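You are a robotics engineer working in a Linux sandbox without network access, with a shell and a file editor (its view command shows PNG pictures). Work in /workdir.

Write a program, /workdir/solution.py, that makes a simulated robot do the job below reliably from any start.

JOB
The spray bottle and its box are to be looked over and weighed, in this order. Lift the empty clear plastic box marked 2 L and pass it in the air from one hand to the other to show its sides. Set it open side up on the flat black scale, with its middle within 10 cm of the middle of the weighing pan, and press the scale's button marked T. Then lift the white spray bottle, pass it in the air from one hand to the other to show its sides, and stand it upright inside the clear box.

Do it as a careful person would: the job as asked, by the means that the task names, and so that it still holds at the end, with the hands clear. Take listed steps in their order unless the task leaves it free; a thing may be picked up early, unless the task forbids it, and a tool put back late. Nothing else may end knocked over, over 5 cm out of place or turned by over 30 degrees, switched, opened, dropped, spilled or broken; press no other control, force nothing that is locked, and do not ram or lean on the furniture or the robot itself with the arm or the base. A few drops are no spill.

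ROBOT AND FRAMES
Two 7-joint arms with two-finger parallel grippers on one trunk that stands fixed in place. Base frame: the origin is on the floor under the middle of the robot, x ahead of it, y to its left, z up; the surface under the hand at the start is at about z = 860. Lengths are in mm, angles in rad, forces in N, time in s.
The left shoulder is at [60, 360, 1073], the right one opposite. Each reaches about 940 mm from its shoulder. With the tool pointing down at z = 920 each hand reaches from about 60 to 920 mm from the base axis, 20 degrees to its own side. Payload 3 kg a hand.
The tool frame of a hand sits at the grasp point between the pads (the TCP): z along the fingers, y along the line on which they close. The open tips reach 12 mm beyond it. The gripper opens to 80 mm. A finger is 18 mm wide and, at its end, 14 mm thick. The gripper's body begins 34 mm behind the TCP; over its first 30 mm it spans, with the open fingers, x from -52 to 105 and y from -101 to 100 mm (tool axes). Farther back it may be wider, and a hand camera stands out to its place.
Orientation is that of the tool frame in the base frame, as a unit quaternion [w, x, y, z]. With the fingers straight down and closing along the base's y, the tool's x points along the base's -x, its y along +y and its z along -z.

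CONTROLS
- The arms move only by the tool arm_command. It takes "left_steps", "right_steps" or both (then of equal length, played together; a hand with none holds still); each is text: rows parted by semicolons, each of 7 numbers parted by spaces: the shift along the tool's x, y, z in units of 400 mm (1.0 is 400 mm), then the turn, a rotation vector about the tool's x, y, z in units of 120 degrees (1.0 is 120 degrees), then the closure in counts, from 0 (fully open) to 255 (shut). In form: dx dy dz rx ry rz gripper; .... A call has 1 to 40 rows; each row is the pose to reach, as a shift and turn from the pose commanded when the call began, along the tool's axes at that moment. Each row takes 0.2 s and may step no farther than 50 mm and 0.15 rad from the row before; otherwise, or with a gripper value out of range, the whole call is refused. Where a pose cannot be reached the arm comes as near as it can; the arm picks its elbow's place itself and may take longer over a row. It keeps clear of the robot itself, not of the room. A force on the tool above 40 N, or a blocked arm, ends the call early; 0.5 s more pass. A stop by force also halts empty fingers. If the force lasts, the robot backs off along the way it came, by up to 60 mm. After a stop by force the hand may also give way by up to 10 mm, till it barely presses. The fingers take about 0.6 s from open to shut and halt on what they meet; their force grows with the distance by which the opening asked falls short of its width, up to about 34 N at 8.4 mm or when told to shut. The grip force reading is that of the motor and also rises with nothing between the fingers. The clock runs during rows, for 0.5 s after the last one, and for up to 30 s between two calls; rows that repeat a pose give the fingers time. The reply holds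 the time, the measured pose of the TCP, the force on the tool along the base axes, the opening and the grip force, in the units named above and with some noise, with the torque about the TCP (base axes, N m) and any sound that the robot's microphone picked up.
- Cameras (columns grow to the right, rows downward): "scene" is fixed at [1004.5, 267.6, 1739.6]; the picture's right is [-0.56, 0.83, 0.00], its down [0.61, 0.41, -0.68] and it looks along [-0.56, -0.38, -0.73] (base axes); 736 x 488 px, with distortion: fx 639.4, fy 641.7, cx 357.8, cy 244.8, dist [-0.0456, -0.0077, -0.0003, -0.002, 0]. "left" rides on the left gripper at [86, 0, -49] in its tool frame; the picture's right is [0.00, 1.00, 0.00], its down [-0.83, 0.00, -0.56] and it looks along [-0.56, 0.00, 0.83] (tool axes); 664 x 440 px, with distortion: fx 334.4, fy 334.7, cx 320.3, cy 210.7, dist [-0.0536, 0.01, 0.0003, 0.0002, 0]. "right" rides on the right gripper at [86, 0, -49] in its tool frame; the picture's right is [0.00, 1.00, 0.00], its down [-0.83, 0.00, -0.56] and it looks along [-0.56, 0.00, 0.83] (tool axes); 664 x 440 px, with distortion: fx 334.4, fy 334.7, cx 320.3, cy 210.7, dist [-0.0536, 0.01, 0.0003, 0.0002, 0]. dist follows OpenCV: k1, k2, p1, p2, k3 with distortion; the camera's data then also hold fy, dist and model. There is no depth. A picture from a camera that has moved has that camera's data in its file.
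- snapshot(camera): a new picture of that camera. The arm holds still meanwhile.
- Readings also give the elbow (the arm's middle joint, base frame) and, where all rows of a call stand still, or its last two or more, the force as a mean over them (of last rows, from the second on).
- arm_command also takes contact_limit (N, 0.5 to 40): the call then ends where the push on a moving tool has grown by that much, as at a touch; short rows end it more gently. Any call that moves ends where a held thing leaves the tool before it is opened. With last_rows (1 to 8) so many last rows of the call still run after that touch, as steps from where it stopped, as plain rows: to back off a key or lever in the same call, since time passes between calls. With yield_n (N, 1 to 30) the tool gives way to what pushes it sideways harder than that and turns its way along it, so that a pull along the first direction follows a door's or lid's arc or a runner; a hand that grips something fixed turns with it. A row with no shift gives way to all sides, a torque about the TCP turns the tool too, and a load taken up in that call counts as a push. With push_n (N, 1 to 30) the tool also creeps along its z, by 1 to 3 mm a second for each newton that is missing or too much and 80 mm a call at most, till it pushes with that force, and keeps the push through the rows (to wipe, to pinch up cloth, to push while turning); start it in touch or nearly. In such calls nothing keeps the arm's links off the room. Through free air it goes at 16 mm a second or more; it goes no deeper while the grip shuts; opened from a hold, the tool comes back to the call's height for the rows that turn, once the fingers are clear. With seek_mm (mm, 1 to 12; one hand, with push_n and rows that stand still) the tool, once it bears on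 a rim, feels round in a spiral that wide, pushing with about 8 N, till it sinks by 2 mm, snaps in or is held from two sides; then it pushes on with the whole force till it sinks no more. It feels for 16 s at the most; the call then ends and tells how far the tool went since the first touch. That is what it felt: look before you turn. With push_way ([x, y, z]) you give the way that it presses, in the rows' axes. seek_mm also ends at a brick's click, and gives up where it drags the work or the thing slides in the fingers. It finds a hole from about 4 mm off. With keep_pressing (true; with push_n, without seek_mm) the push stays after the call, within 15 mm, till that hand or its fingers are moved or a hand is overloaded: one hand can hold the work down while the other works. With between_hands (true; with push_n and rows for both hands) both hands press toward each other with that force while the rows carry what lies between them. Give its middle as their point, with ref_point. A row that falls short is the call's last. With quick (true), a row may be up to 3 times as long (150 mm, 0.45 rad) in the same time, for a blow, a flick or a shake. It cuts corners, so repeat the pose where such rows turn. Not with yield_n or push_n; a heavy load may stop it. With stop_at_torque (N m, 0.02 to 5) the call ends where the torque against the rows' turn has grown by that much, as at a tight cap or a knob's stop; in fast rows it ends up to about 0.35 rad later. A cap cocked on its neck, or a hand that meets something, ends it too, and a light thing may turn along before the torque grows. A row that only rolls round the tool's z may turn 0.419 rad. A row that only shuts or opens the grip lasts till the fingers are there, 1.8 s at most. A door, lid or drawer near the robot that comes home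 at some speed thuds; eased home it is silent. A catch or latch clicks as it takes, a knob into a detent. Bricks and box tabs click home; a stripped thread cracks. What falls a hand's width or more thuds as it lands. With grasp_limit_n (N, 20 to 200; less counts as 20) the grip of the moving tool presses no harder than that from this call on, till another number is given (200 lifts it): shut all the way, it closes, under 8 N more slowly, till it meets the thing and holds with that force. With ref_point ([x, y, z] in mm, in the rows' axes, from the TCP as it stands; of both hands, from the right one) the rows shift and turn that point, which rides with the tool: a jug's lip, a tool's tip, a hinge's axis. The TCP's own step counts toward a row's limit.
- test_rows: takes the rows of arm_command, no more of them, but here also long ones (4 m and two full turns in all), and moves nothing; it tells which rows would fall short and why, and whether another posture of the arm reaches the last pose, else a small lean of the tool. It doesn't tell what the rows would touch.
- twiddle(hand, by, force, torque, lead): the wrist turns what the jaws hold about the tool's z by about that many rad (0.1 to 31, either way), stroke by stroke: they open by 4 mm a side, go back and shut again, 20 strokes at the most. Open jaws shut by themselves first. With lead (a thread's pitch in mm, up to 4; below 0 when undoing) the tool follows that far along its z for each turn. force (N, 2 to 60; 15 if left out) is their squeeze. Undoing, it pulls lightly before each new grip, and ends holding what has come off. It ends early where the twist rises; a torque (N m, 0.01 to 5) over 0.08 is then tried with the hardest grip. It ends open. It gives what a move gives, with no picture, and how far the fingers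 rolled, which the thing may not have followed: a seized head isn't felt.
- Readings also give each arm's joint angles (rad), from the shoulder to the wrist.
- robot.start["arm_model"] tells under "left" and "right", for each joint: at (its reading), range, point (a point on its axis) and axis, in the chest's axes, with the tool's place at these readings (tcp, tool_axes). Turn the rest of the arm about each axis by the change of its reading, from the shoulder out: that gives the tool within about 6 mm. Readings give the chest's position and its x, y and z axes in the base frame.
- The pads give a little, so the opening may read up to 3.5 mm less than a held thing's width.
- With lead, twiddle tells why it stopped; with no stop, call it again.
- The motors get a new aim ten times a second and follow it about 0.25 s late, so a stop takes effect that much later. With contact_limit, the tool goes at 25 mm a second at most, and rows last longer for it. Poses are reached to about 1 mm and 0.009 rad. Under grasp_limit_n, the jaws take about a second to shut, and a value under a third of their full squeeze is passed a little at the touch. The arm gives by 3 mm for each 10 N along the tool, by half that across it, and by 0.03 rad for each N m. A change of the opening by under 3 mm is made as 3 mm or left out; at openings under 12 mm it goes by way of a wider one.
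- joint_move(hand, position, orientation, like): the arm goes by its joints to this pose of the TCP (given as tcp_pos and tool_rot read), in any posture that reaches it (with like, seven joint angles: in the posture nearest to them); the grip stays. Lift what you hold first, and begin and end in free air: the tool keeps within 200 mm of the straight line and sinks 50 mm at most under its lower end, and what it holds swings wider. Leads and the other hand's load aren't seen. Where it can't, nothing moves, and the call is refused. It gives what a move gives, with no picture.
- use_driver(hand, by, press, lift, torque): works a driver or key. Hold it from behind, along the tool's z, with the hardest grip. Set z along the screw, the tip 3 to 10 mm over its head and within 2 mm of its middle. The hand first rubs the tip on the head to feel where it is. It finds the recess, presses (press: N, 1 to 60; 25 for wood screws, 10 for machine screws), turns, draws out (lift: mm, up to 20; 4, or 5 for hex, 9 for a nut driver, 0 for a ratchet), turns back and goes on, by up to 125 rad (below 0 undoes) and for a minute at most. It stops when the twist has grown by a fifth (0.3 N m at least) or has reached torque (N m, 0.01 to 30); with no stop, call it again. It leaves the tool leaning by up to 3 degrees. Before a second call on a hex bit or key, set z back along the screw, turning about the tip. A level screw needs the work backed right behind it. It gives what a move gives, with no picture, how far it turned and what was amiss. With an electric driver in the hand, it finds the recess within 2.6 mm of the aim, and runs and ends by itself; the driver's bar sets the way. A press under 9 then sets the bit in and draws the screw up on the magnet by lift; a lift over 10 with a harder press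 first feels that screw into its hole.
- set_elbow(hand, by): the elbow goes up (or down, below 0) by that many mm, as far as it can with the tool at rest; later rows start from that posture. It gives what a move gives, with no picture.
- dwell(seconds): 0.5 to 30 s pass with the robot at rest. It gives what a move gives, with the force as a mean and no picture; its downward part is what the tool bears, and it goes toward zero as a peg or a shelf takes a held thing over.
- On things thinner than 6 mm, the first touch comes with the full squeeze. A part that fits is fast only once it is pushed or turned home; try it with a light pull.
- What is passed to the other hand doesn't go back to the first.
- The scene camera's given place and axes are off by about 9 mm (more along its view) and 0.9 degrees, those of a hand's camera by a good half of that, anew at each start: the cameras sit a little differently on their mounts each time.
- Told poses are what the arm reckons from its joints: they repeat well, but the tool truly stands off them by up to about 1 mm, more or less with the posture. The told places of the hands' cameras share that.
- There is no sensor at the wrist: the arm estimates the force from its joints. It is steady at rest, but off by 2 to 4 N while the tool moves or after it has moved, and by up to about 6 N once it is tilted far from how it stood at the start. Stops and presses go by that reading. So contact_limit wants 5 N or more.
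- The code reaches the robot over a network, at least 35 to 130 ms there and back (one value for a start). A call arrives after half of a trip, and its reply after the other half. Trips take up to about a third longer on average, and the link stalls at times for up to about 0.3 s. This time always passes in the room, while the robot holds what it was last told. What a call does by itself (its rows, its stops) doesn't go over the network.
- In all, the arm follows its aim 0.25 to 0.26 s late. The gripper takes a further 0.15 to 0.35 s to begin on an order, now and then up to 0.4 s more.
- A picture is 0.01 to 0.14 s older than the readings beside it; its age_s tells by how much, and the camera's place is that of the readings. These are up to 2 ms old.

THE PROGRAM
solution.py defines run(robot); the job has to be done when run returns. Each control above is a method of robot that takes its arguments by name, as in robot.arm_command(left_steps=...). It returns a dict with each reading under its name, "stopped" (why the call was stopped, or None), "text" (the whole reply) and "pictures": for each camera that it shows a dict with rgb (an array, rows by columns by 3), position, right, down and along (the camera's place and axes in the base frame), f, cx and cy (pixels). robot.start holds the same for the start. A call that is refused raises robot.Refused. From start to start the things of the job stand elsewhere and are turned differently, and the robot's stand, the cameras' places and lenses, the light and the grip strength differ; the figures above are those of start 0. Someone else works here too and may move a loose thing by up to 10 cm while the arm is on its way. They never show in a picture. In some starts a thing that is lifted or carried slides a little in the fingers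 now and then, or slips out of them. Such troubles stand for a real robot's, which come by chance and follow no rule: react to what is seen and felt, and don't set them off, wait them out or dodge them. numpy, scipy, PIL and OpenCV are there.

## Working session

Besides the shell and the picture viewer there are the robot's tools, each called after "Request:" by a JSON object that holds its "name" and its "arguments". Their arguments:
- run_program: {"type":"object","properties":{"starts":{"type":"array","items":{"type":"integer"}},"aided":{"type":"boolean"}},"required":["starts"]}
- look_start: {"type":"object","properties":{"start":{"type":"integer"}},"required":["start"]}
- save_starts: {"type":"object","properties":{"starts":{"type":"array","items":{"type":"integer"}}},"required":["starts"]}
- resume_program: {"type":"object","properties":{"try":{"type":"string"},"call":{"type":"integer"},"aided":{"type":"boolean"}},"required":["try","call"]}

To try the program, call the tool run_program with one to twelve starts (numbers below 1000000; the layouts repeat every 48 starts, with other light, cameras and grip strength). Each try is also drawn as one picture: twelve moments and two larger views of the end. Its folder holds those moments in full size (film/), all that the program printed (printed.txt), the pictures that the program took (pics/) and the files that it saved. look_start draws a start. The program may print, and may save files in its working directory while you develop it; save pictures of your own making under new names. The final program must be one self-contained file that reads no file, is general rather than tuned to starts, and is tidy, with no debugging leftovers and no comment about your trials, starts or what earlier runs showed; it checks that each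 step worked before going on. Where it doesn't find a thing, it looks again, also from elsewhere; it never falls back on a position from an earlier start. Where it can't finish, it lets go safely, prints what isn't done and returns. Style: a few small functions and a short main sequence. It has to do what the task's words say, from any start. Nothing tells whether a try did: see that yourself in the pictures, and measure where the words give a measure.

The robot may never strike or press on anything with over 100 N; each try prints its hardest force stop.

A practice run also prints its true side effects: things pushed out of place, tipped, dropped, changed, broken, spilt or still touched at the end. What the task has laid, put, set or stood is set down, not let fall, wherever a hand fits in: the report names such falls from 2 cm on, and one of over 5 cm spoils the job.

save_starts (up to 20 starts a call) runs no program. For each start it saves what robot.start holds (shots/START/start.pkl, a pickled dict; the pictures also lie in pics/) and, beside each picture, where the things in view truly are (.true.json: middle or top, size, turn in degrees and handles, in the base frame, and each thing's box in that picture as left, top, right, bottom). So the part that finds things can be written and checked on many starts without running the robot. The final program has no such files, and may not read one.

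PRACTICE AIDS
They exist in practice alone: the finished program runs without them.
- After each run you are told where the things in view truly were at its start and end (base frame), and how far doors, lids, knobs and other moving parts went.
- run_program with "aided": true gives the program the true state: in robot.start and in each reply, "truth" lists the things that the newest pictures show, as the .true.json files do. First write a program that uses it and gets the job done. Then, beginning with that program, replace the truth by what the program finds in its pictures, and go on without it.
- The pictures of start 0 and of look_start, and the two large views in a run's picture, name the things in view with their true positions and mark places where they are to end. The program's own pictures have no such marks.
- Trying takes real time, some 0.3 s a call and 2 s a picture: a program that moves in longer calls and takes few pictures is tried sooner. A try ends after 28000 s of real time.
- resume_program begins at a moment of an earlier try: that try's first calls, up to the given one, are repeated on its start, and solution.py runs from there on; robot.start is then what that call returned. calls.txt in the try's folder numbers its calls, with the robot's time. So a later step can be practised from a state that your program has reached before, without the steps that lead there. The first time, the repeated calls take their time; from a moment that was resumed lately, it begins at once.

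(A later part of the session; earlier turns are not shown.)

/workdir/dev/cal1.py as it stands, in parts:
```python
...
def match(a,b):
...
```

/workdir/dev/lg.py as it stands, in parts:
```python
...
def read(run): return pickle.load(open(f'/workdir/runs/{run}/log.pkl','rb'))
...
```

```bash
cd /workdir && python3 - <<'EOF'
import re
L=open('runs/081_start344/printed.txt').read().split('\n'); last=None
for l in L:
    if l.startswith(('STEP','Trouble','FORCED')): print(l[:110]); continue
    g=re.match(r'  r ([\d.]+) (\[.*?\]) .* q (\S+ \S+ \S+ \S+ \S+ \S+ \S+)',l)
    if g and float(g[1])<470:
        q=[float(v) for v in g[3].split()]
        if last is None or max(abs(q[0]-last[0]),abs(q[2]-last[2]))>=0.3: print('   ',g[1],g[2],q); last=q
EOF
echo; for f in runs/0{55,59,67,47,78}_*/printed.txt; do python3 - "$f" <<'EOF'
import re,sys
Q={'l':[],'r':[]}
for l in open(sys.argv[1]):
    g=re.match(r'  ([lr]) [\d.]+ \[ *4[34]\d +-?3[67]\d +1[23]\d\d\].* q (\S+ \S+ \S+)',l)
    if g: Q[g[1]].append(max(abs(float(v)) for v in g[2].split()[::2]))
print(sys.argv[1][5:-12],'largest |q1|,|q3| at rest:',{h:max(v,default=0) for h,v in Q.items()})
EOF
done
```

```text
STEP pass_bottle
    155.8 [ 522 -499 1271] [0.2, -0.2, -0.4, 1.8, -0.1, 1.6, -1.4]
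Trouble while trying to pass the bottle from the right hand to the left: the bottle slipped out of the right h
    176.2 [ 440 -370 1300] [0.0, -0.5, -0.0, 2.0, -0.0, 1.7, -0.0]
STEP pass_bottle
    184.5 [ 522 -498 1270] [0.1, -0.2, -0.4, 1.8, -0.1, 1.6, -1.4]
    209.3 [ 471 -457 1269] [-0.1, -0.7, -0.1, 2.3, -0.2, 1.1, 0.2]
FORCED TOPPLE toward 250
    223.5 [ 486 -554 1141] [0.1, -0.6, -0.5, 2.5, 0.1, 0.7, -0.1]
Trouble while trying to pass the bottle from the right hand to the left: forced slip
    233.2 [ 440 -368 1299] [0.1, -0.5, -0.1, 2.0, -0.1, 1.7, 0.0]
    274.3 [ 468 -696 1270] [-0.3, -0.1, -0.4, 1.7, -0.0, 1.6, 1.2]
    292.9 [ 625 -610  993] [-0.0, 0.2, -0.4, 2.3, -0.8, 0.1, 1.0]
    297.0 [ 622 -550 1021] [0.4, 0.2, -0.9, 2.5, -0.5, -0.4, 0.5]
    300.0 [ 588 -514 1039] [-1.8, 0.4, 1.3, 2.6, -0.7, -0.6, -0.1]
    302.3 [ 544 -512 1047] [-2.2, 1.6, 1.4, 2.6, -1.1, 0.2, -0.6]
    314.8 [ 390 -725 1270] [-2.4, 1.3, 1.8, 1.9, 0.3, 1.4, -1.4]
    319.2 [ 438 -370 1299] [-2.3, 0.7, 2.6, 2.0, -0.3, 1.7, 0.3]
    321.3 [ 448 -482 1320] [-2.4, 0.4, 2.3, 1.7, -0.2, 2.0, 0.4]
    324.1 [ 439 -371 1300] [-2.3, 0.7, 2.6, 2.0, -0.3, 1.7, 0.3]
STEP pass_bottle
    329.0 [ 519 -515 1271] [-1.7, 1.0, 2.2, 1.7, -0.9, 2.0, -2.0]
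    347.8 [ 536 -488 1151] [-2.0, 0.7, 2.0, 2.1, -0.6, 1.4, 0.1]
    359.1 [ 474 -460 1270] [-2.3, 0.9, 2.5, 2.3, -0.8, 1.3, 0.7]
FORCED TOPPLE toward 70
Trouble while trying to pass the bottle from the right hand to the left: forced slip
    388.4 [ 481 -329 1261] [-1.7, 0.7, 2.2, 1.9, -0.6, 1.9, -0.3]
    400.1 [ 560 -480 1330] [-2.3, -0.3, 1.8, 1.2, 0.1, 2.0, -0.8]
    406.1 [ 400 -259 1361] [-1.7, 0.5, 2.3, 1.6, -0.0, 2.2, 0.9]
    422.7 [ 617 -268 1270] [-1.0, 0.7, 1.8, 1.5, -0.7, 1.8, -0.6]
    427.4 [ 617 -267  942] [-1.1, 1.0, 1.5, 2.1, -1.1, 1.2, -0.4]
    439.5 [ 604 -322  994] [-1.5, 1.3, 1.6, 2.3, -1.0, 0.9, -0.6]
    444.8 [ 579 -390 1039] [-1.8, 1.5, 1.6, 2.4, -0.6, 0.7, -1.0]
    454.5 [ 498 -568 1056] [-2.2, 1.4, 1.5, 2.3, 0.1, 1.1, -1.7]
    459.4 [ 451 -667 1270] [-2.2, 1.3, 1.8, 1.9, 0.3, 1.4, -1.4]
    463.9 [ 440 -370 1300] [-2.3, 0.7, 2.6, 2.0, -0.3, 1.7, 0.3]
STEP pass_bottle
Trouble while trying to pass the bottle from the right hand to the left: the bottle slipped out of the right h
STEP pass_bottle
FORCED TOPPLE toward 250
Trouble while trying to pass the bottle from the right hand to the left: forced slip
Trouble while trying to pass the bottle from the right hand to the left: the right hand did not get to its pla
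Trouble while trying to pass the bottle from the right hand to the left: the bottle is not to be seen anywhere
Trouble while trying to pass the bottle from the right hand to the left: the bottle is not to be seen anywhere

055_start270 largest |q1|,|q3| at rest: {'l': 1.2, 'r': 2.4}
059_start75 largest |q1|,|q3| at rest: {'l': 0.8, 'r': 0.3}
059_start76 largest |q1|,|q3| at rest: {'l': 0.7, 'r': 0.1}
067_start276 largest |q1|,|q3| at rest: {'l': 0.8, 'r': 0.2}
067_start280 largest |q1|,|q3| at rest: {'l': 0.9, 'r': 0.2}
067_start283 largest |q1|,|q3| at rest: {'l': 0.7, 'r': 0.1}
067_start78 largest |q1|,|q3| at rest: {'l': 0.8, 'r': 0.2}
047_start226 largest |q1|,|q3| at rest: {'l': 2.5, 'r': 0.3}
047_start53 largest |q1|,|q3| at rest: {'l': 0.5, 'r': 0.1}
047_start65 largest |q1|,|q3| at rest: {'l': 0.7, 'r': 0.1}
047_start75 largest |q1|,|q3| at rest: {'l': 0.7, 'r': 0.3}
047_start76 largest |q1|,|q3| at rest: {'l': 0.7, 'r': 0.3}
047_start79 largest |q1|,|q3| at rest: {'l': 0.4, 'r': 0.3}
078_start311 largest |q1|,|q3| at rest: {'l': 2.5, 'r': 0.1}
```

```bash
cd /workdir && md5sum solution.py dev/solution_v19_clean.py && diff dev/main_v19.py dev/main.py; wc -l dev/main.py; ls dev; ls | head -100
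```

```text
a5a50d23f48f2dcce020e512a457c167  solution.py
a5a50d23f48f2dcce020e512a457c167  dev/solution_v19_clean.py
659c659
<             return abs(end - start) + 1000 * (max(abs(off_start), abs(off_end)) > 150)
---
>             return abs(end - start) + 100 * max(abs(off_start), abs(off_end), 145)
708c708,709
<     rig.aside["right"] = level(bare_spot(views, rig.at["scale"][:3, 3] - (260, 400, 0)), 250)
---
>     # Its flat sides face along the table there, so that it does not go over the edge if it slips and topples.
>     rig.aside["right"] = level(bare_spot(views, rig.at["scale"][:3, 3] - (245, 380, 0)), 160)
892 dev/main.py
aided1.py
aided2.py
build.py
cal1.py
cal2.py
chk1.py
common.py
data.py
fall.py
faults.py
ik.py
kin.py
lg.py
lib0.py
lib1.py
main.py
main_v1.py
main_v10.py
main_v11.py
main_v12.py
main_v13.py
main_v14.py
main_v15.py
main_v16.py
main_v17.py
main_v18.py
main_v19.py
main_v2.py
main_v20.py
main_v3.py
main_v4.py
main_v5.py
main_v6.py
main_v7_failed.py
main_v8.py
main_v9.py
probe226.py
probe252.py
probe270.py
probe287.py
probe287new.py
probe287old.py
probe303.py
probe303a.py
probe303b.py
probe311.py
probe311b.py
probe311c.py
probe344.py
probe344b.py
probe75.py
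probe93.py
probe93b.py
probe_box.py
probe_fall.py
probe_fall2.py
probe_loop.py
probe_teal.py
resume93.py
rp.py
sheet.py
solution_v12_clean.py
solution_v13_clean.py
solution_v16_clean.py
solution_v17_clean.py
solution_v18_clean.py
solution_v19_clean.py
stat.py
t1.py
t10.py
t11.py
t12.py
t13.py
t14.py
t15.py
t16.py
t17.py
t18.py
t19.py
t2.py
t20.py
t21.py
t22.py
t23.py
t24.py
t25.py
t26.py
t27.py
t287.py
t3.py
t30.py
t4.py
t5.py
t6.py
t7.py
t8.py
t9.py
v1.py
v2.py
v3.py
v4.py
v5.py
v6.py
vis.py
wrap.py
__pycache__
dev
out
pics
runs
shots
solution.py
start0
```

```bash
cd /workdir && sed -n 1,420p dev/main.py
```

```text
"""Pass the clear box from hand to hand, tare it on the scale, then pass the spray bottle and stand it in the box.

Poses are 4x4 matrices in the base frame, lengths are in mm and headings in degrees.
"""
from collections import namedtuple
from itertools import combinations

import cv2
import numpy as np
from numpy.linalg import inv, norm
from scipy.ndimage import gaussian_filter1d
from scipy.optimize import least_squares
from scipy.spatial.transform import Rotation

HANDS = ("left", "right")
OTHER = {"left": "right", "right": "left"}
SIDE = {"left": 1, "right": -1}
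TABLE = 860.0
TRAVEL = 1270.0         # height at which a hand clears everything on the table
LOW = 45                # height at which things are carried over the bare table
PAN, BOX_FLOOR = 18, 4  # heights over the foot of the scale and of the box
REACH = 60              # pixels searched on either side of an expected edge
SEEN = 0.33             # edge support from which an outline counts as found


class Trouble(Exception):
    """A step did not work out and has to be tried again."""


# ---------------------------------------------------------------- geometry

def frame(point=(0, 0, 0), turn=(0, 0, 0)):
    """Pose from a point and a rotation vector."""
    pose = np.eye(4)
    pose[:3, :3], pose[:3, 3] = Rotation.from_rotvec(np.radians(turn)).as_matrix(), point
    return pose


def level(point, yaw=0):
    return frame(point, (0, 0, yaw))


def tool(point, yaw=0, lean=0, roll=0):
    """Hand pose with the fingers down, then leaning toward the heading yaw and rolled sideways."""
    return level(point, yaw) @ frame(turn=(0, -lean, 0)) @ frame(turn=(roll, 0, 0)) @ frame(turn=(0, 180, 0))


def place(pose, points):
    return np.asarray(points, float) @ pose[:3, :3].T + pose[:3, 3]


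def raised(pose, by):
    return frame((0, 0, by)) @ pose


def backed(pose, by):
    return pose @ frame((0, 0, -by))


def turn_of(pose):
    return np.degrees(Rotation.from_matrix(pose[:3, :3]).as_rotvec())


def heading(vector):
    return np.degrees(np.arctan2(vector[1], vector[0]))


def wrap(angle):
    return (angle + 180) % 360 - 180


def near(a, b, mm, degrees):
    return norm(a[:3, 3] - b[:3, 3]) < mm and norm(turn_of(inv(a) @ b)) < degrees


def facing(box, yaw):
    """Of the two equal poses of the box, the one whose long axis points nearer to yaw."""
    return box if abs(wrap(heading(box[:, 0]) - yaw)) <= 90 else box @ level((0, 0, 0), 180)


def viewpoint(point, yaw, pitch, distance):
    """Hand pose whose camera looks at a point along the heading yaw, pitched down."""
    return tool(point, yaw, 56 - pitch) @ frame((0.56 * distance - 86, 0, 49 - 0.83 * distance))


def wrist(hand, pose):
    """Heading of a hand pose, unwrapped about the middle of the wrist's range, and its offset from that middle."""
    middle = heading(pose[:2, 3] - (60, 360 * SIDE[hand])) - 45 * SIDE[hand]
    offset = wrap(heading(pose[:, 1]) - 90 - middle)
    return middle + offset, offset


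def between(hand, a, b, share):
    """Pose on the way from a to b, turning the way round that the wrist allows."""
    u, v = wrist(hand, a)[0], wrist(hand, b)[0]
    lean_a, lean_b = inv(level(a[:3, 3], u)) @ a, inv(level(b[:3, 3], v)) @ b
    point = a[:3, 3] + (b[:3, 3] - a[:3, 3]) * share
    return level(point, u + (v - u) * share) @ lean_a @ frame(turn=turn_of(inv(lean_a) @ lean_b) * share)


# ---------------------------------------------------------------- the things

def slab(half_x, half_y, radius, heights, x=0, y=0):
    """Corners of a rounded rectangle at each of the heights."""
    arc = np.radians(np.concatenate([np.linspace(a, a + 90, 5) for a in (0, 90, 180, 270)]))
    signs = np.repeat([(1, 1), (-1, 1), (-1, -1), (1, -1)], 5, axis=0)
    outline = signs * (half_x - radius, half_y - radius) + radius * np.c_[np.cos(arc), np.sin(arc)] + (x, y)
    return np.vstack([np.c_[outline, np.full(20, z)] for z in heights])


def prism(profile, half_y):
    return np.array([(x, y, z) for x, z in profile for y in (-half_y, half_y)], float)


def ring(half_x, half_y, radius, height, x=0):
    """Evenly spaced points round a rounded rectangle."""
    corners = slab(half_x, half_y, radius, [height, height], x)[:21]
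    along = np.r_[0, np.cumsum(norm(np.diff(corners, axis=0), axis=1))]
    return np.column_stack([np.interp(np.arange(0, along[-1], 14), along, c) for c in corners.T])


# Weights on the logarithms of red, green and blue by which a part stands out from what is round it.
PALE, TEAL, DARK, LIGHT = (-0.5, 0, 1.5), (-1, 0.5, 0.5), (-1, 0, 0), (0, 1, 0)

# parts: convex pieces with their colours. probes: (cue, points at one height, weight) for the coarse search,
# which tries the yaws. floors: the heights at which it can come to stand.
Thing = namedtuple("Thing", "name parts probes yaws floors")
BOX = Thing("box",
            [(slab(126, 85, 48, [74, 82]), PALE), (np.vstack([slab(99, 61, 30, [1]), slab(114, 74, 36, [74])]), PALE),
             (slab(116, 46, 7, [27, 74]), PALE)],
            [("pale", ring(121, 81, 42, 82), 1), ("pale", ring(128, 88, 48, 82), -1)],
            range(0, 180, 4), (TABLE, TABLE + PAN))
SCALE = Thing("scale",  # the origin lies under the middle of the pan; the end with the display faces the robot
              [(np.vstack([slab(106.5, 80.5, 20, [7], -19.5), slab(109.5, 83.5, 20, [PAN], -19.5)]), DARK),
               (slab(12.5, 30.3, 1, [PAN], -103.5), LIGHT)],
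              [("dark", ring(105.5, 79.5, 16, PAN, -19.5), 1), ("dark", ring(113.5, 87.5, 24, PAN, -19.5), -1),
               ("dark", ring(9, 27, 2, PAN, -103.5), -0.5)],
              range(-88, 90, 4), (TABLE,))
BOTTLE = Thing("bottle",  # x points along the nozzle
               [(np.vstack([slab(52, 29, 28, [3, 95]), slab(46, 26, 25, [118]), slab(18, 16, 16, [170])]), PALE),
                (slab(14, 14, 14, [170, 207]), PALE), (slab(16, 16, 16, [207, 226]), TEAL),
                (prism([(-35, 238), (-30, 257), (-22, 265), (45, 269), (47, 249), (15, 238), (-15, 236)], 11), PALE),
                (prism([(-35, 238), (-37, 228), (-33, 225), (-15, 236)], 11), PALE),
                (slab(6, 7.5, 2, [252, 267], 53), TEAL)],
               [("teal", [(0, 0, 216)], 0.6), ("teal", [(53, 0, 260)], 0.6), ("teal", [(41, 0, 225)], 0.2),
                ("white", [(x, 0, 258) for x in (-20, 0, 20, 38)], 0.4), ("white", [(0, 0, 185)], 0.1),
                ("white", [(-20, 0, 135), (20, 0, 135)], 0.2)],
               range(0, 360, 8), (TABLE, TABLE + PAN + BOX_FLOOR))
FALLEN = Thing("bottle",  # lying on a flat side: the origin is under its foot, and x points to its head
               [(corners[:, [2, 0, 1]] + (0, 0, 28), colour) for corners, colour in BOTTLE.parts[:3]],
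               [("pale", ring(55, 48, 25, 28, 58), 1), ("pale", ring(62, 56, 30, 28, 58), -1),
                ("teal", [(216, 0, 36)], 0.6), ("white", [(x, 0, 40) for x in (150, 185, 253)], 0.4)],
               range(0, 360, 6), (TABLE,))
BUTTON = (-104, -55, 21)

# pose: the hand in the thing's frame. widths: the openings that a good hold gives.
# play: how far the thing may shift along and turn about the hand's axes while it is held.
Grasp = namedtuple("Grasp", "thing pose widths play")
WALL_PLAY, HEAD_PLAY = (5, 2, 5, 2, 3, 2), (4, 0.7, 4, 0.3, 3, 0.3)
BOX_END = Grasp(BOX, tool((116, 0, 53), -90, 0, -12), (1.2, 24), WALL_PLAY)
BOX_SIDE = Grasp(BOX, tool((-35, 70, 58), 0, 0, -12), (1.2, 9), WALL_PLAY)
# The bottle hangs steadily only from its head, so both hands share that when it is passed.
HEAD_TOP = [Grasp(BOTTLE, tool((0, 0, 246), yaw), (19, 29), HEAD_PLAY) for yaw in (0, 180)]
HEAD_FRONT = Grasp(BOTTLE, tool((19, 0, 251), 180, 25), (19, 29), HEAD_PLAY)
HEAD_BACK = Grasp(BOTTLE, tool((-17, 0, 249), 0, 70), (19, 29), HEAD_PLAY)
NECK = Grasp(FALLEN, tool((182, 0, 27)), (24, 44), HEAD_PLAY)


# ---------------------------------------------------------------- seeing

def sample(image, pixels, mode=cv2.INTER_LINEAR):
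    return cv2.remap(image, np.float32(pixels), None, mode)


def table_grid(cell, height=TABLE):
    x, y = np.mgrid[250:1020:cell, -820:700:cell]
    return np.dstack([x, y, np.full(x.shape, height)])


class View:
    """A picture of a hand camera, with the hand's own fingers masked out."""

    def __init__(self, hand, picture, tcp, opening, mount):
        self.hand, self.tcp, self.opening, self.told = hand, tcp, opening, np.eye(4)
        self.told[:3] = np.column_stack([picture[key] for key in ("right", "down", "along", "position")])
        self.lens = (picture["f"], picture["fy"]), (picture["cx"], picture["cy"]), picture["dist"]
        self.log = cv2.GaussianBlur(np.log(np.float32(picture["rgb"]) + 20), (0, 0), 0.8)
        self.seat(mount)

    def seat(self, mount):
        """Apply the correction for how the camera sits on its mount."""
        self.pose, self.clear = self.told @ mount, np.ones(self.log.shape[:2], np.float32)
        half = self.opening / 2
        finger = np.vstack([slab(11, 10, 1, [14], y=half + 8), slab(13, 24, 1, [-34], y=half + 22)])
        for side in (1, -1):
            self.hide(place(self.tcp, finger * (1, side, 1)))

    def hide(self, points):
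        cv2.fillConvexPoly(self.clear, cv2.convexHull(np.int32(self.project(points))), 0)

    def project(self, points):
        focal, centre, dist = self.lens
        local = place(inv(self.pose), points)
        flat = np.clip(local[..., :2] / np.maximum(local[..., 2:], 1e-3), -1.6, 1.6)
        r2 = (flat ** 2).sum(-1, keepdims=True)
        return np.float32(flat * (1 + dist[0] * r2 + dist[1] * r2 ** 2) * focal + centre)

    def cue(self, name):
        """Map of a colour, or of the inner (+) and outer (-) sides of pale or dark edges."""
        red, green, blue = self.log.transpose(2, 0, 1)
        if name == "teal":
            found = np.clip(np.minimum(green - red, blue - red + 0.1) * 5 - 0.75, 0, 1) * (abs(blue - green) < 0.35)
        elif name == "white":
            found = np.clip((blue - red + 0.35) * 6, 0, 1) * np.clip((red - 4.3) * 3, 0, 1) - 0.3
        else:
            shade = self.log @ np.float32(PALE if name == "pale" else DARK)
            found = np.tanh((shade - cv2.GaussianBlur(shade, (0, 0), 5)) * 12)
        return np.float32(found * self.clear)


def table_texture(view, grid):
    """The table top as if seen from straight above, and where the view covers it."""
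    pixels = view.project(grid)
    grey = sample(view.log.mean(2), pixels)
    covered = cv2.erode(np.uint8(sample(view.clear, pixels) > 0.99), np.ones((41, 41), np.uint8))
    return cv2.GaussianBlur(grey, (0, 0), 0.7) - cv2.GaussianBlur(grey, (0, 0), 6), covered


def matches(first, second):
    """Pairs of cells at which two table textures show the same mark."""
    shared = np.pad((first[1] & second[1])[45:-45, 45:-45], 45)
    corners = cv2.goodFeaturesToTrack(np.clip(first[0], -0.1, 0.1), 250, 0.002, 14, mask=shared, blockSize=9)
    pairs = []
    for col, row in [] if corners is None else np.int32(corners[:, 0]):
        patch, area = first[0][row - 14:row + 15, col - 14:col + 15], second[0][row - 44:row + 45, col - 44:col + 45]
        score = cv2.matchTemplate(area, patch, cv2.TM_CCOEFF_NORMED)
        i, j = np.unravel_index(score.argmax(), score.shape)
        if score[i, j] > 0.7 and 0 < i < 60 and 0 < j < 60:
            cuts = score[i - 1:i + 2, j], score[i, j - 1:j + 2]
            fine = [(c - a) / (4 * b - 2 * a - 2 * c + 1e-9) for a, b, c in cuts]
            pairs.append([(row, col, 0), (row + i - 30 + fine[0], col + j - 30 + fine[1], 0)])
    return np.reshape(pairs, (-1, 2, 3))


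def calibrate(views):
    """Mount corrections of both cameras that make all views agree about the marks on the table."""
    grid = table_grid(1)
    textures = {view: table_texture(view, grid) for view in views}
    pairs = []
    for both in combinations(views, 2):
        marks = matches(*map(textures.get, both)) + grid[0, 0]
        pairs.append([(view, place(inv(view.pose), marks[:, k])) for k, view in enumerate(both)])

    def mounts(x):
        return {hand: frame(part[:3], part[3:]) for hand, part in zip(HANDS, x.reshape(2, 6))}

    def misses(x):
        out, mount = [x / np.tile([12, 12, 12, 1, 1, 1], 2)], mounts(x)
        for pair in pairs:
            spots, slopes = [], []
            for view, rays in pair:
                camera = view.told @ mount[view.hand]
                rays = rays @ camera[:3, :3].T
                slopes.append((rays[:, 0] + 1j * rays[:, 1]) / rays[:, 2])
                spots.append(complex(*camera[:2, 3]) + slopes[-1] * (TABLE - camera[2, 3]))
            # A mark above the table misses only along the parallax, so its miss across it still counts.
            miss = (spots[0] - spots[1]) * np.exp(-1j * np.angle(slopes[0] - slopes[1]))
            out += [miss.real, miss.imag]
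        return np.concatenate(out)

    x = np.zeros(12)
    for scale, loss in ((6, "cauchy"), (3, "cauchy"), (1.5, "cauchy"), (0.7, "arctan")):
        x = least_squares(misses, x, loss=loss, f_scale=scale).x
    if np.mean(abs(misses(x)) < 0.5) < 0.2:
        raise Trouble("the cameras disagree about the table")
    return mounts(x)


def candidates(views, thing, height, cell=3):
    """The likeliest poses of a thing that stands at the given height."""
    cues = {name: [view.cue(name) for view in views] for name in {probe[0] for probe in thing.probes}}
    layers = []
    for name, points, weight in thing.probes:
        grid = table_grid(cell, height + points[0][2])
        layer = sum(sample(cue, view.project(grid)) for view, cue in zip(views, cues[name]))
        layers += [(layer * weight / len(points), point) for point in points]
    peaks = []
    for yaw in thing.yaws:
        turn = level((0, 0, 0), yaw)[:2, :3] / cell
        score = sum(np.roll(layer, -np.int32(np.round(turn @ point)), (0, 1)) for layer, point in layers)
        peaks.append((score.max(), level((*grid.reshape(-1, 3)[score.argmax(), :2], height), yaw)))
    poses = []
    for _, pose in sorted(peaks, key=lambda peak: -peak[0]):
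        if not any(near(pose, other, 20, 14) for other in poses):
            poses.append(pose)
    return poses[:4]


def edges(view, parts, pose):
    """How outline points shift with the pose, the edge strength along their normals, and the share in view."""
    labels, rows = np.zeros_like(view.clear), []
    far_first = sorted(parts, key=lambda p: (p[1] != DARK, -norm(place(pose, p[0].mean(0)) - view.pose[:3, 3])))
    for label, (corners, colour) in enumerate(far_first, 1):
        pixels = view.project(place(pose, corners))
        hull = cv2.convexHull(pixels, returnPoints=False)[:, 0]
        cv2.fillConvexPoly(labels, np.int32(np.round(pixels[hull])), label)
        for a, b in zip(hull, np.roll(hull, -1)):
            du, dv = pixels[b] - pixels[a]
            length = np.hypot(du, dv)
            count = int(length / (3 if colour == TEAL else 6) + 0.6)
            spots = [corners[a] + (corners[b] - corners[a]) * (i + 0.5) / count for i in range(count)]
            rows += [(*spot, dv / length, -du / length, label, *colour) for spot in spots]
    if not rows:
        return np.zeros((0, 6)), np.zeros((0, 2 * REACH + 1)), 0
    points, normals, label, colour = np.split(np.array(rows), [3, 5, 6], axis=1)
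    pixels = view.project(place(pose, points))
    lines = pixels[:, None] + normals[:, None] * np.arange(-REACH - 1, REACH + 2)[:, None]
    inner, outer = sample(labels, lines[:, [REACH - 1, REACH + 3]], cv2.INTER_NEAREST).T
    clear = sample(view.clear, lines) > 0.99
    visible = (inner == label[:, 0]) & ((outer == 0) | (colour != PALE).any(1)) & clear[:, REACH + 1]
    shade = (sample(view.log, lines) * colour[:, None]).sum(2)
    strength = np.tanh(8 * np.maximum(shade[:, :-2] - shade[:, 2:], 0)) * clear[:, :-2] * clear[:, 2:]
    shifts = [((view.project(place(pose @ frame(d[:3], d[3:]), points)) - pixels) * normals).sum(1) for d in np.eye(6)]
    return np.column_stack(shifts)[visible], strength[visible], clear[:, REACH + 1].mean()


def support(strength):
    """How much stronger the edges are on an outline than beside it."""
    on, *beside = (strength[:, REACH + k - 2:REACH + k + 3].max(1).mean() for k in (0, -24, -16, -9, 9, 16, 24))
    return on - np.mean(beside)


def fit(views, thing, pose, spread=(9, 9, 0, 0, 0, 8), about=None):
    """Lay a thing's outline on the edges in the views; gives its pose, its support, and that in the fullest view.

    spread is how far it may have shifted along and turned about the axes of the frame about.
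    """
    about = pose if about is None else about
    own = inv(about) @ pose
    parts = [(place(own, corners), colour) for corners, colour in thing.parts]
    random, spread = np.random.default_rng(0), np.add(spread, 1e-4)
    scatter, moved = np.diag(spread ** 2), np.zeros(6)
    for blur in (7, 6, 5, 4, 3, 2.5, 2, 1.5, 1, 1, 1):
        found = [edges(view, parts, about) for view in views]
        shifts, strength = (np.vstack([each[k] for each in found]) for k in (0, 1))
        if len(shifts) < 45:
            return pose, 0, 0
        soft = gaussian_filter1d(strength, blur) * max(1, blur / 1.5)
        tries = random.multivariate_normal(np.zeros(6), scatter, 1500)
        columns = np.clip(np.int32(np.round(tries @ shifts.T)) + REACH, 0, 2 * REACH)
        score = soft[np.arange(len(soft)), columns].mean(1) - 0.003 * (((moved + tries) / spread) ** 2).sum(1)
        best = tries[np.argsort(-score)[:50]]
        step = best.mean(0)
        scatter, moved = 1.8 * np.cov(best.T) + np.outer(step, step) / 2, moved + step
        about = about @ frame(step[:3], step[3:])
    return about @ own, support(strength), max(support(rows) * share ** 2 for _, rows, share in found if len(rows))


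def lies_at(views, thing, known):
    """The refined pose of a thing if the views show it about where it was known, else None."""
    pose, backing, _ = fit(views, thing, known)
    return pose if backing > SEEN and near(pose, known, 14, 10) else None


def detect(views, thing, heights):
    """The pose of a standing thing anywhere in the views, or None."""
    fits = [fit(views, thing, pose) for height in heights if views for pose in candidates(views, thing, height)]
    pose, overall, fullest = max(fits, key=lambda f: f[1] + f[2], default=(None, 0, 0))
    return pose if overall > SEEN + 0.05 and fullest > SEEN + 0.12 else None


def bare_spot(views, wish):
    """The place near the wished one where the table is most evenly coloured."""
    disc = np.vstack([ring(r, r, r, 0) for r in range(10, 100, 15)])

    def clutter(spot):
        seen = [(view, view.project(spot + disc[None])) for view in views]
        spreads = [np.std(sample(view.log, pixels) @ PALE) for view, pixels in seen if sample(view.clear, pixels).all()]
        return min(spreads, default=0.3) + norm(spot - wish) / 500

    return min((wish + (x, y, 0) for x in (-40, 0, 40) for y in (-80, -40, 0, 40, 80)), key=clutter)


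def head_moved(before, after, bottle):
    """Whether two views of the hand that holds the bottle differ where its neck and head should be."""
    for corners, _ in BOTTLE.parts[1:]:
        after.hide(place(bottle, corners))
    change = (after.log - before.log)[after.clear < before.clear]
    return np.mean(abs(change - np.median(change, 0)).max(1) > 0.25) > 0.3


def shows_weight(view, scale):
    """Whether the display has a figure in its first place, which is blank at zero."""
    face = np.array([[(x, y, PAN) for y in range(-25, 26)] for x in range(-112, -94)])
    shade = sample(view.log, view.project(place(scale, face)))[..., 1]
    return np.percentile(shade, 80) - np.percentile(shade[:, -7:], 15) > 0.15


# ---------------------------------------------------------------- moving

class Rig:
    """The robot, with what is known about the things and the job."""

    def __init__(self, robot):
        self.robot, self.state = robot, dict(robot.start)
        self.aim = {hand: self.tcp(hand) for hand in HANDS}
        self.closure = dict.fromkeys(HANDS, 0)
        self.mount = dict.fromkeys(HANDS, np.eye(4))
        self.held = {}   # hand -> Grasp
        self.hold = {}   # hand -> its pose in the frame of the held thing, as last seen
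        self.width = {}  # hand -> its opening when it took hold
        self.at = {}     # name of a thing -> where it last stood
        self.aside = {}  # hand -> a place within its reach where the bottle is out of the way
        self.lost = []   # names of things that slipped out and have to be looked for
        self.done = set()

    def tcp(self, hand):
        pose = frame(self.state[hand + "_tcp_pos"])
        pose[:3, :3] = Rotation.from_quat(np.roll(self.state[hand + "_tool_rot"], -1)).as_matrix()
        return pose
```

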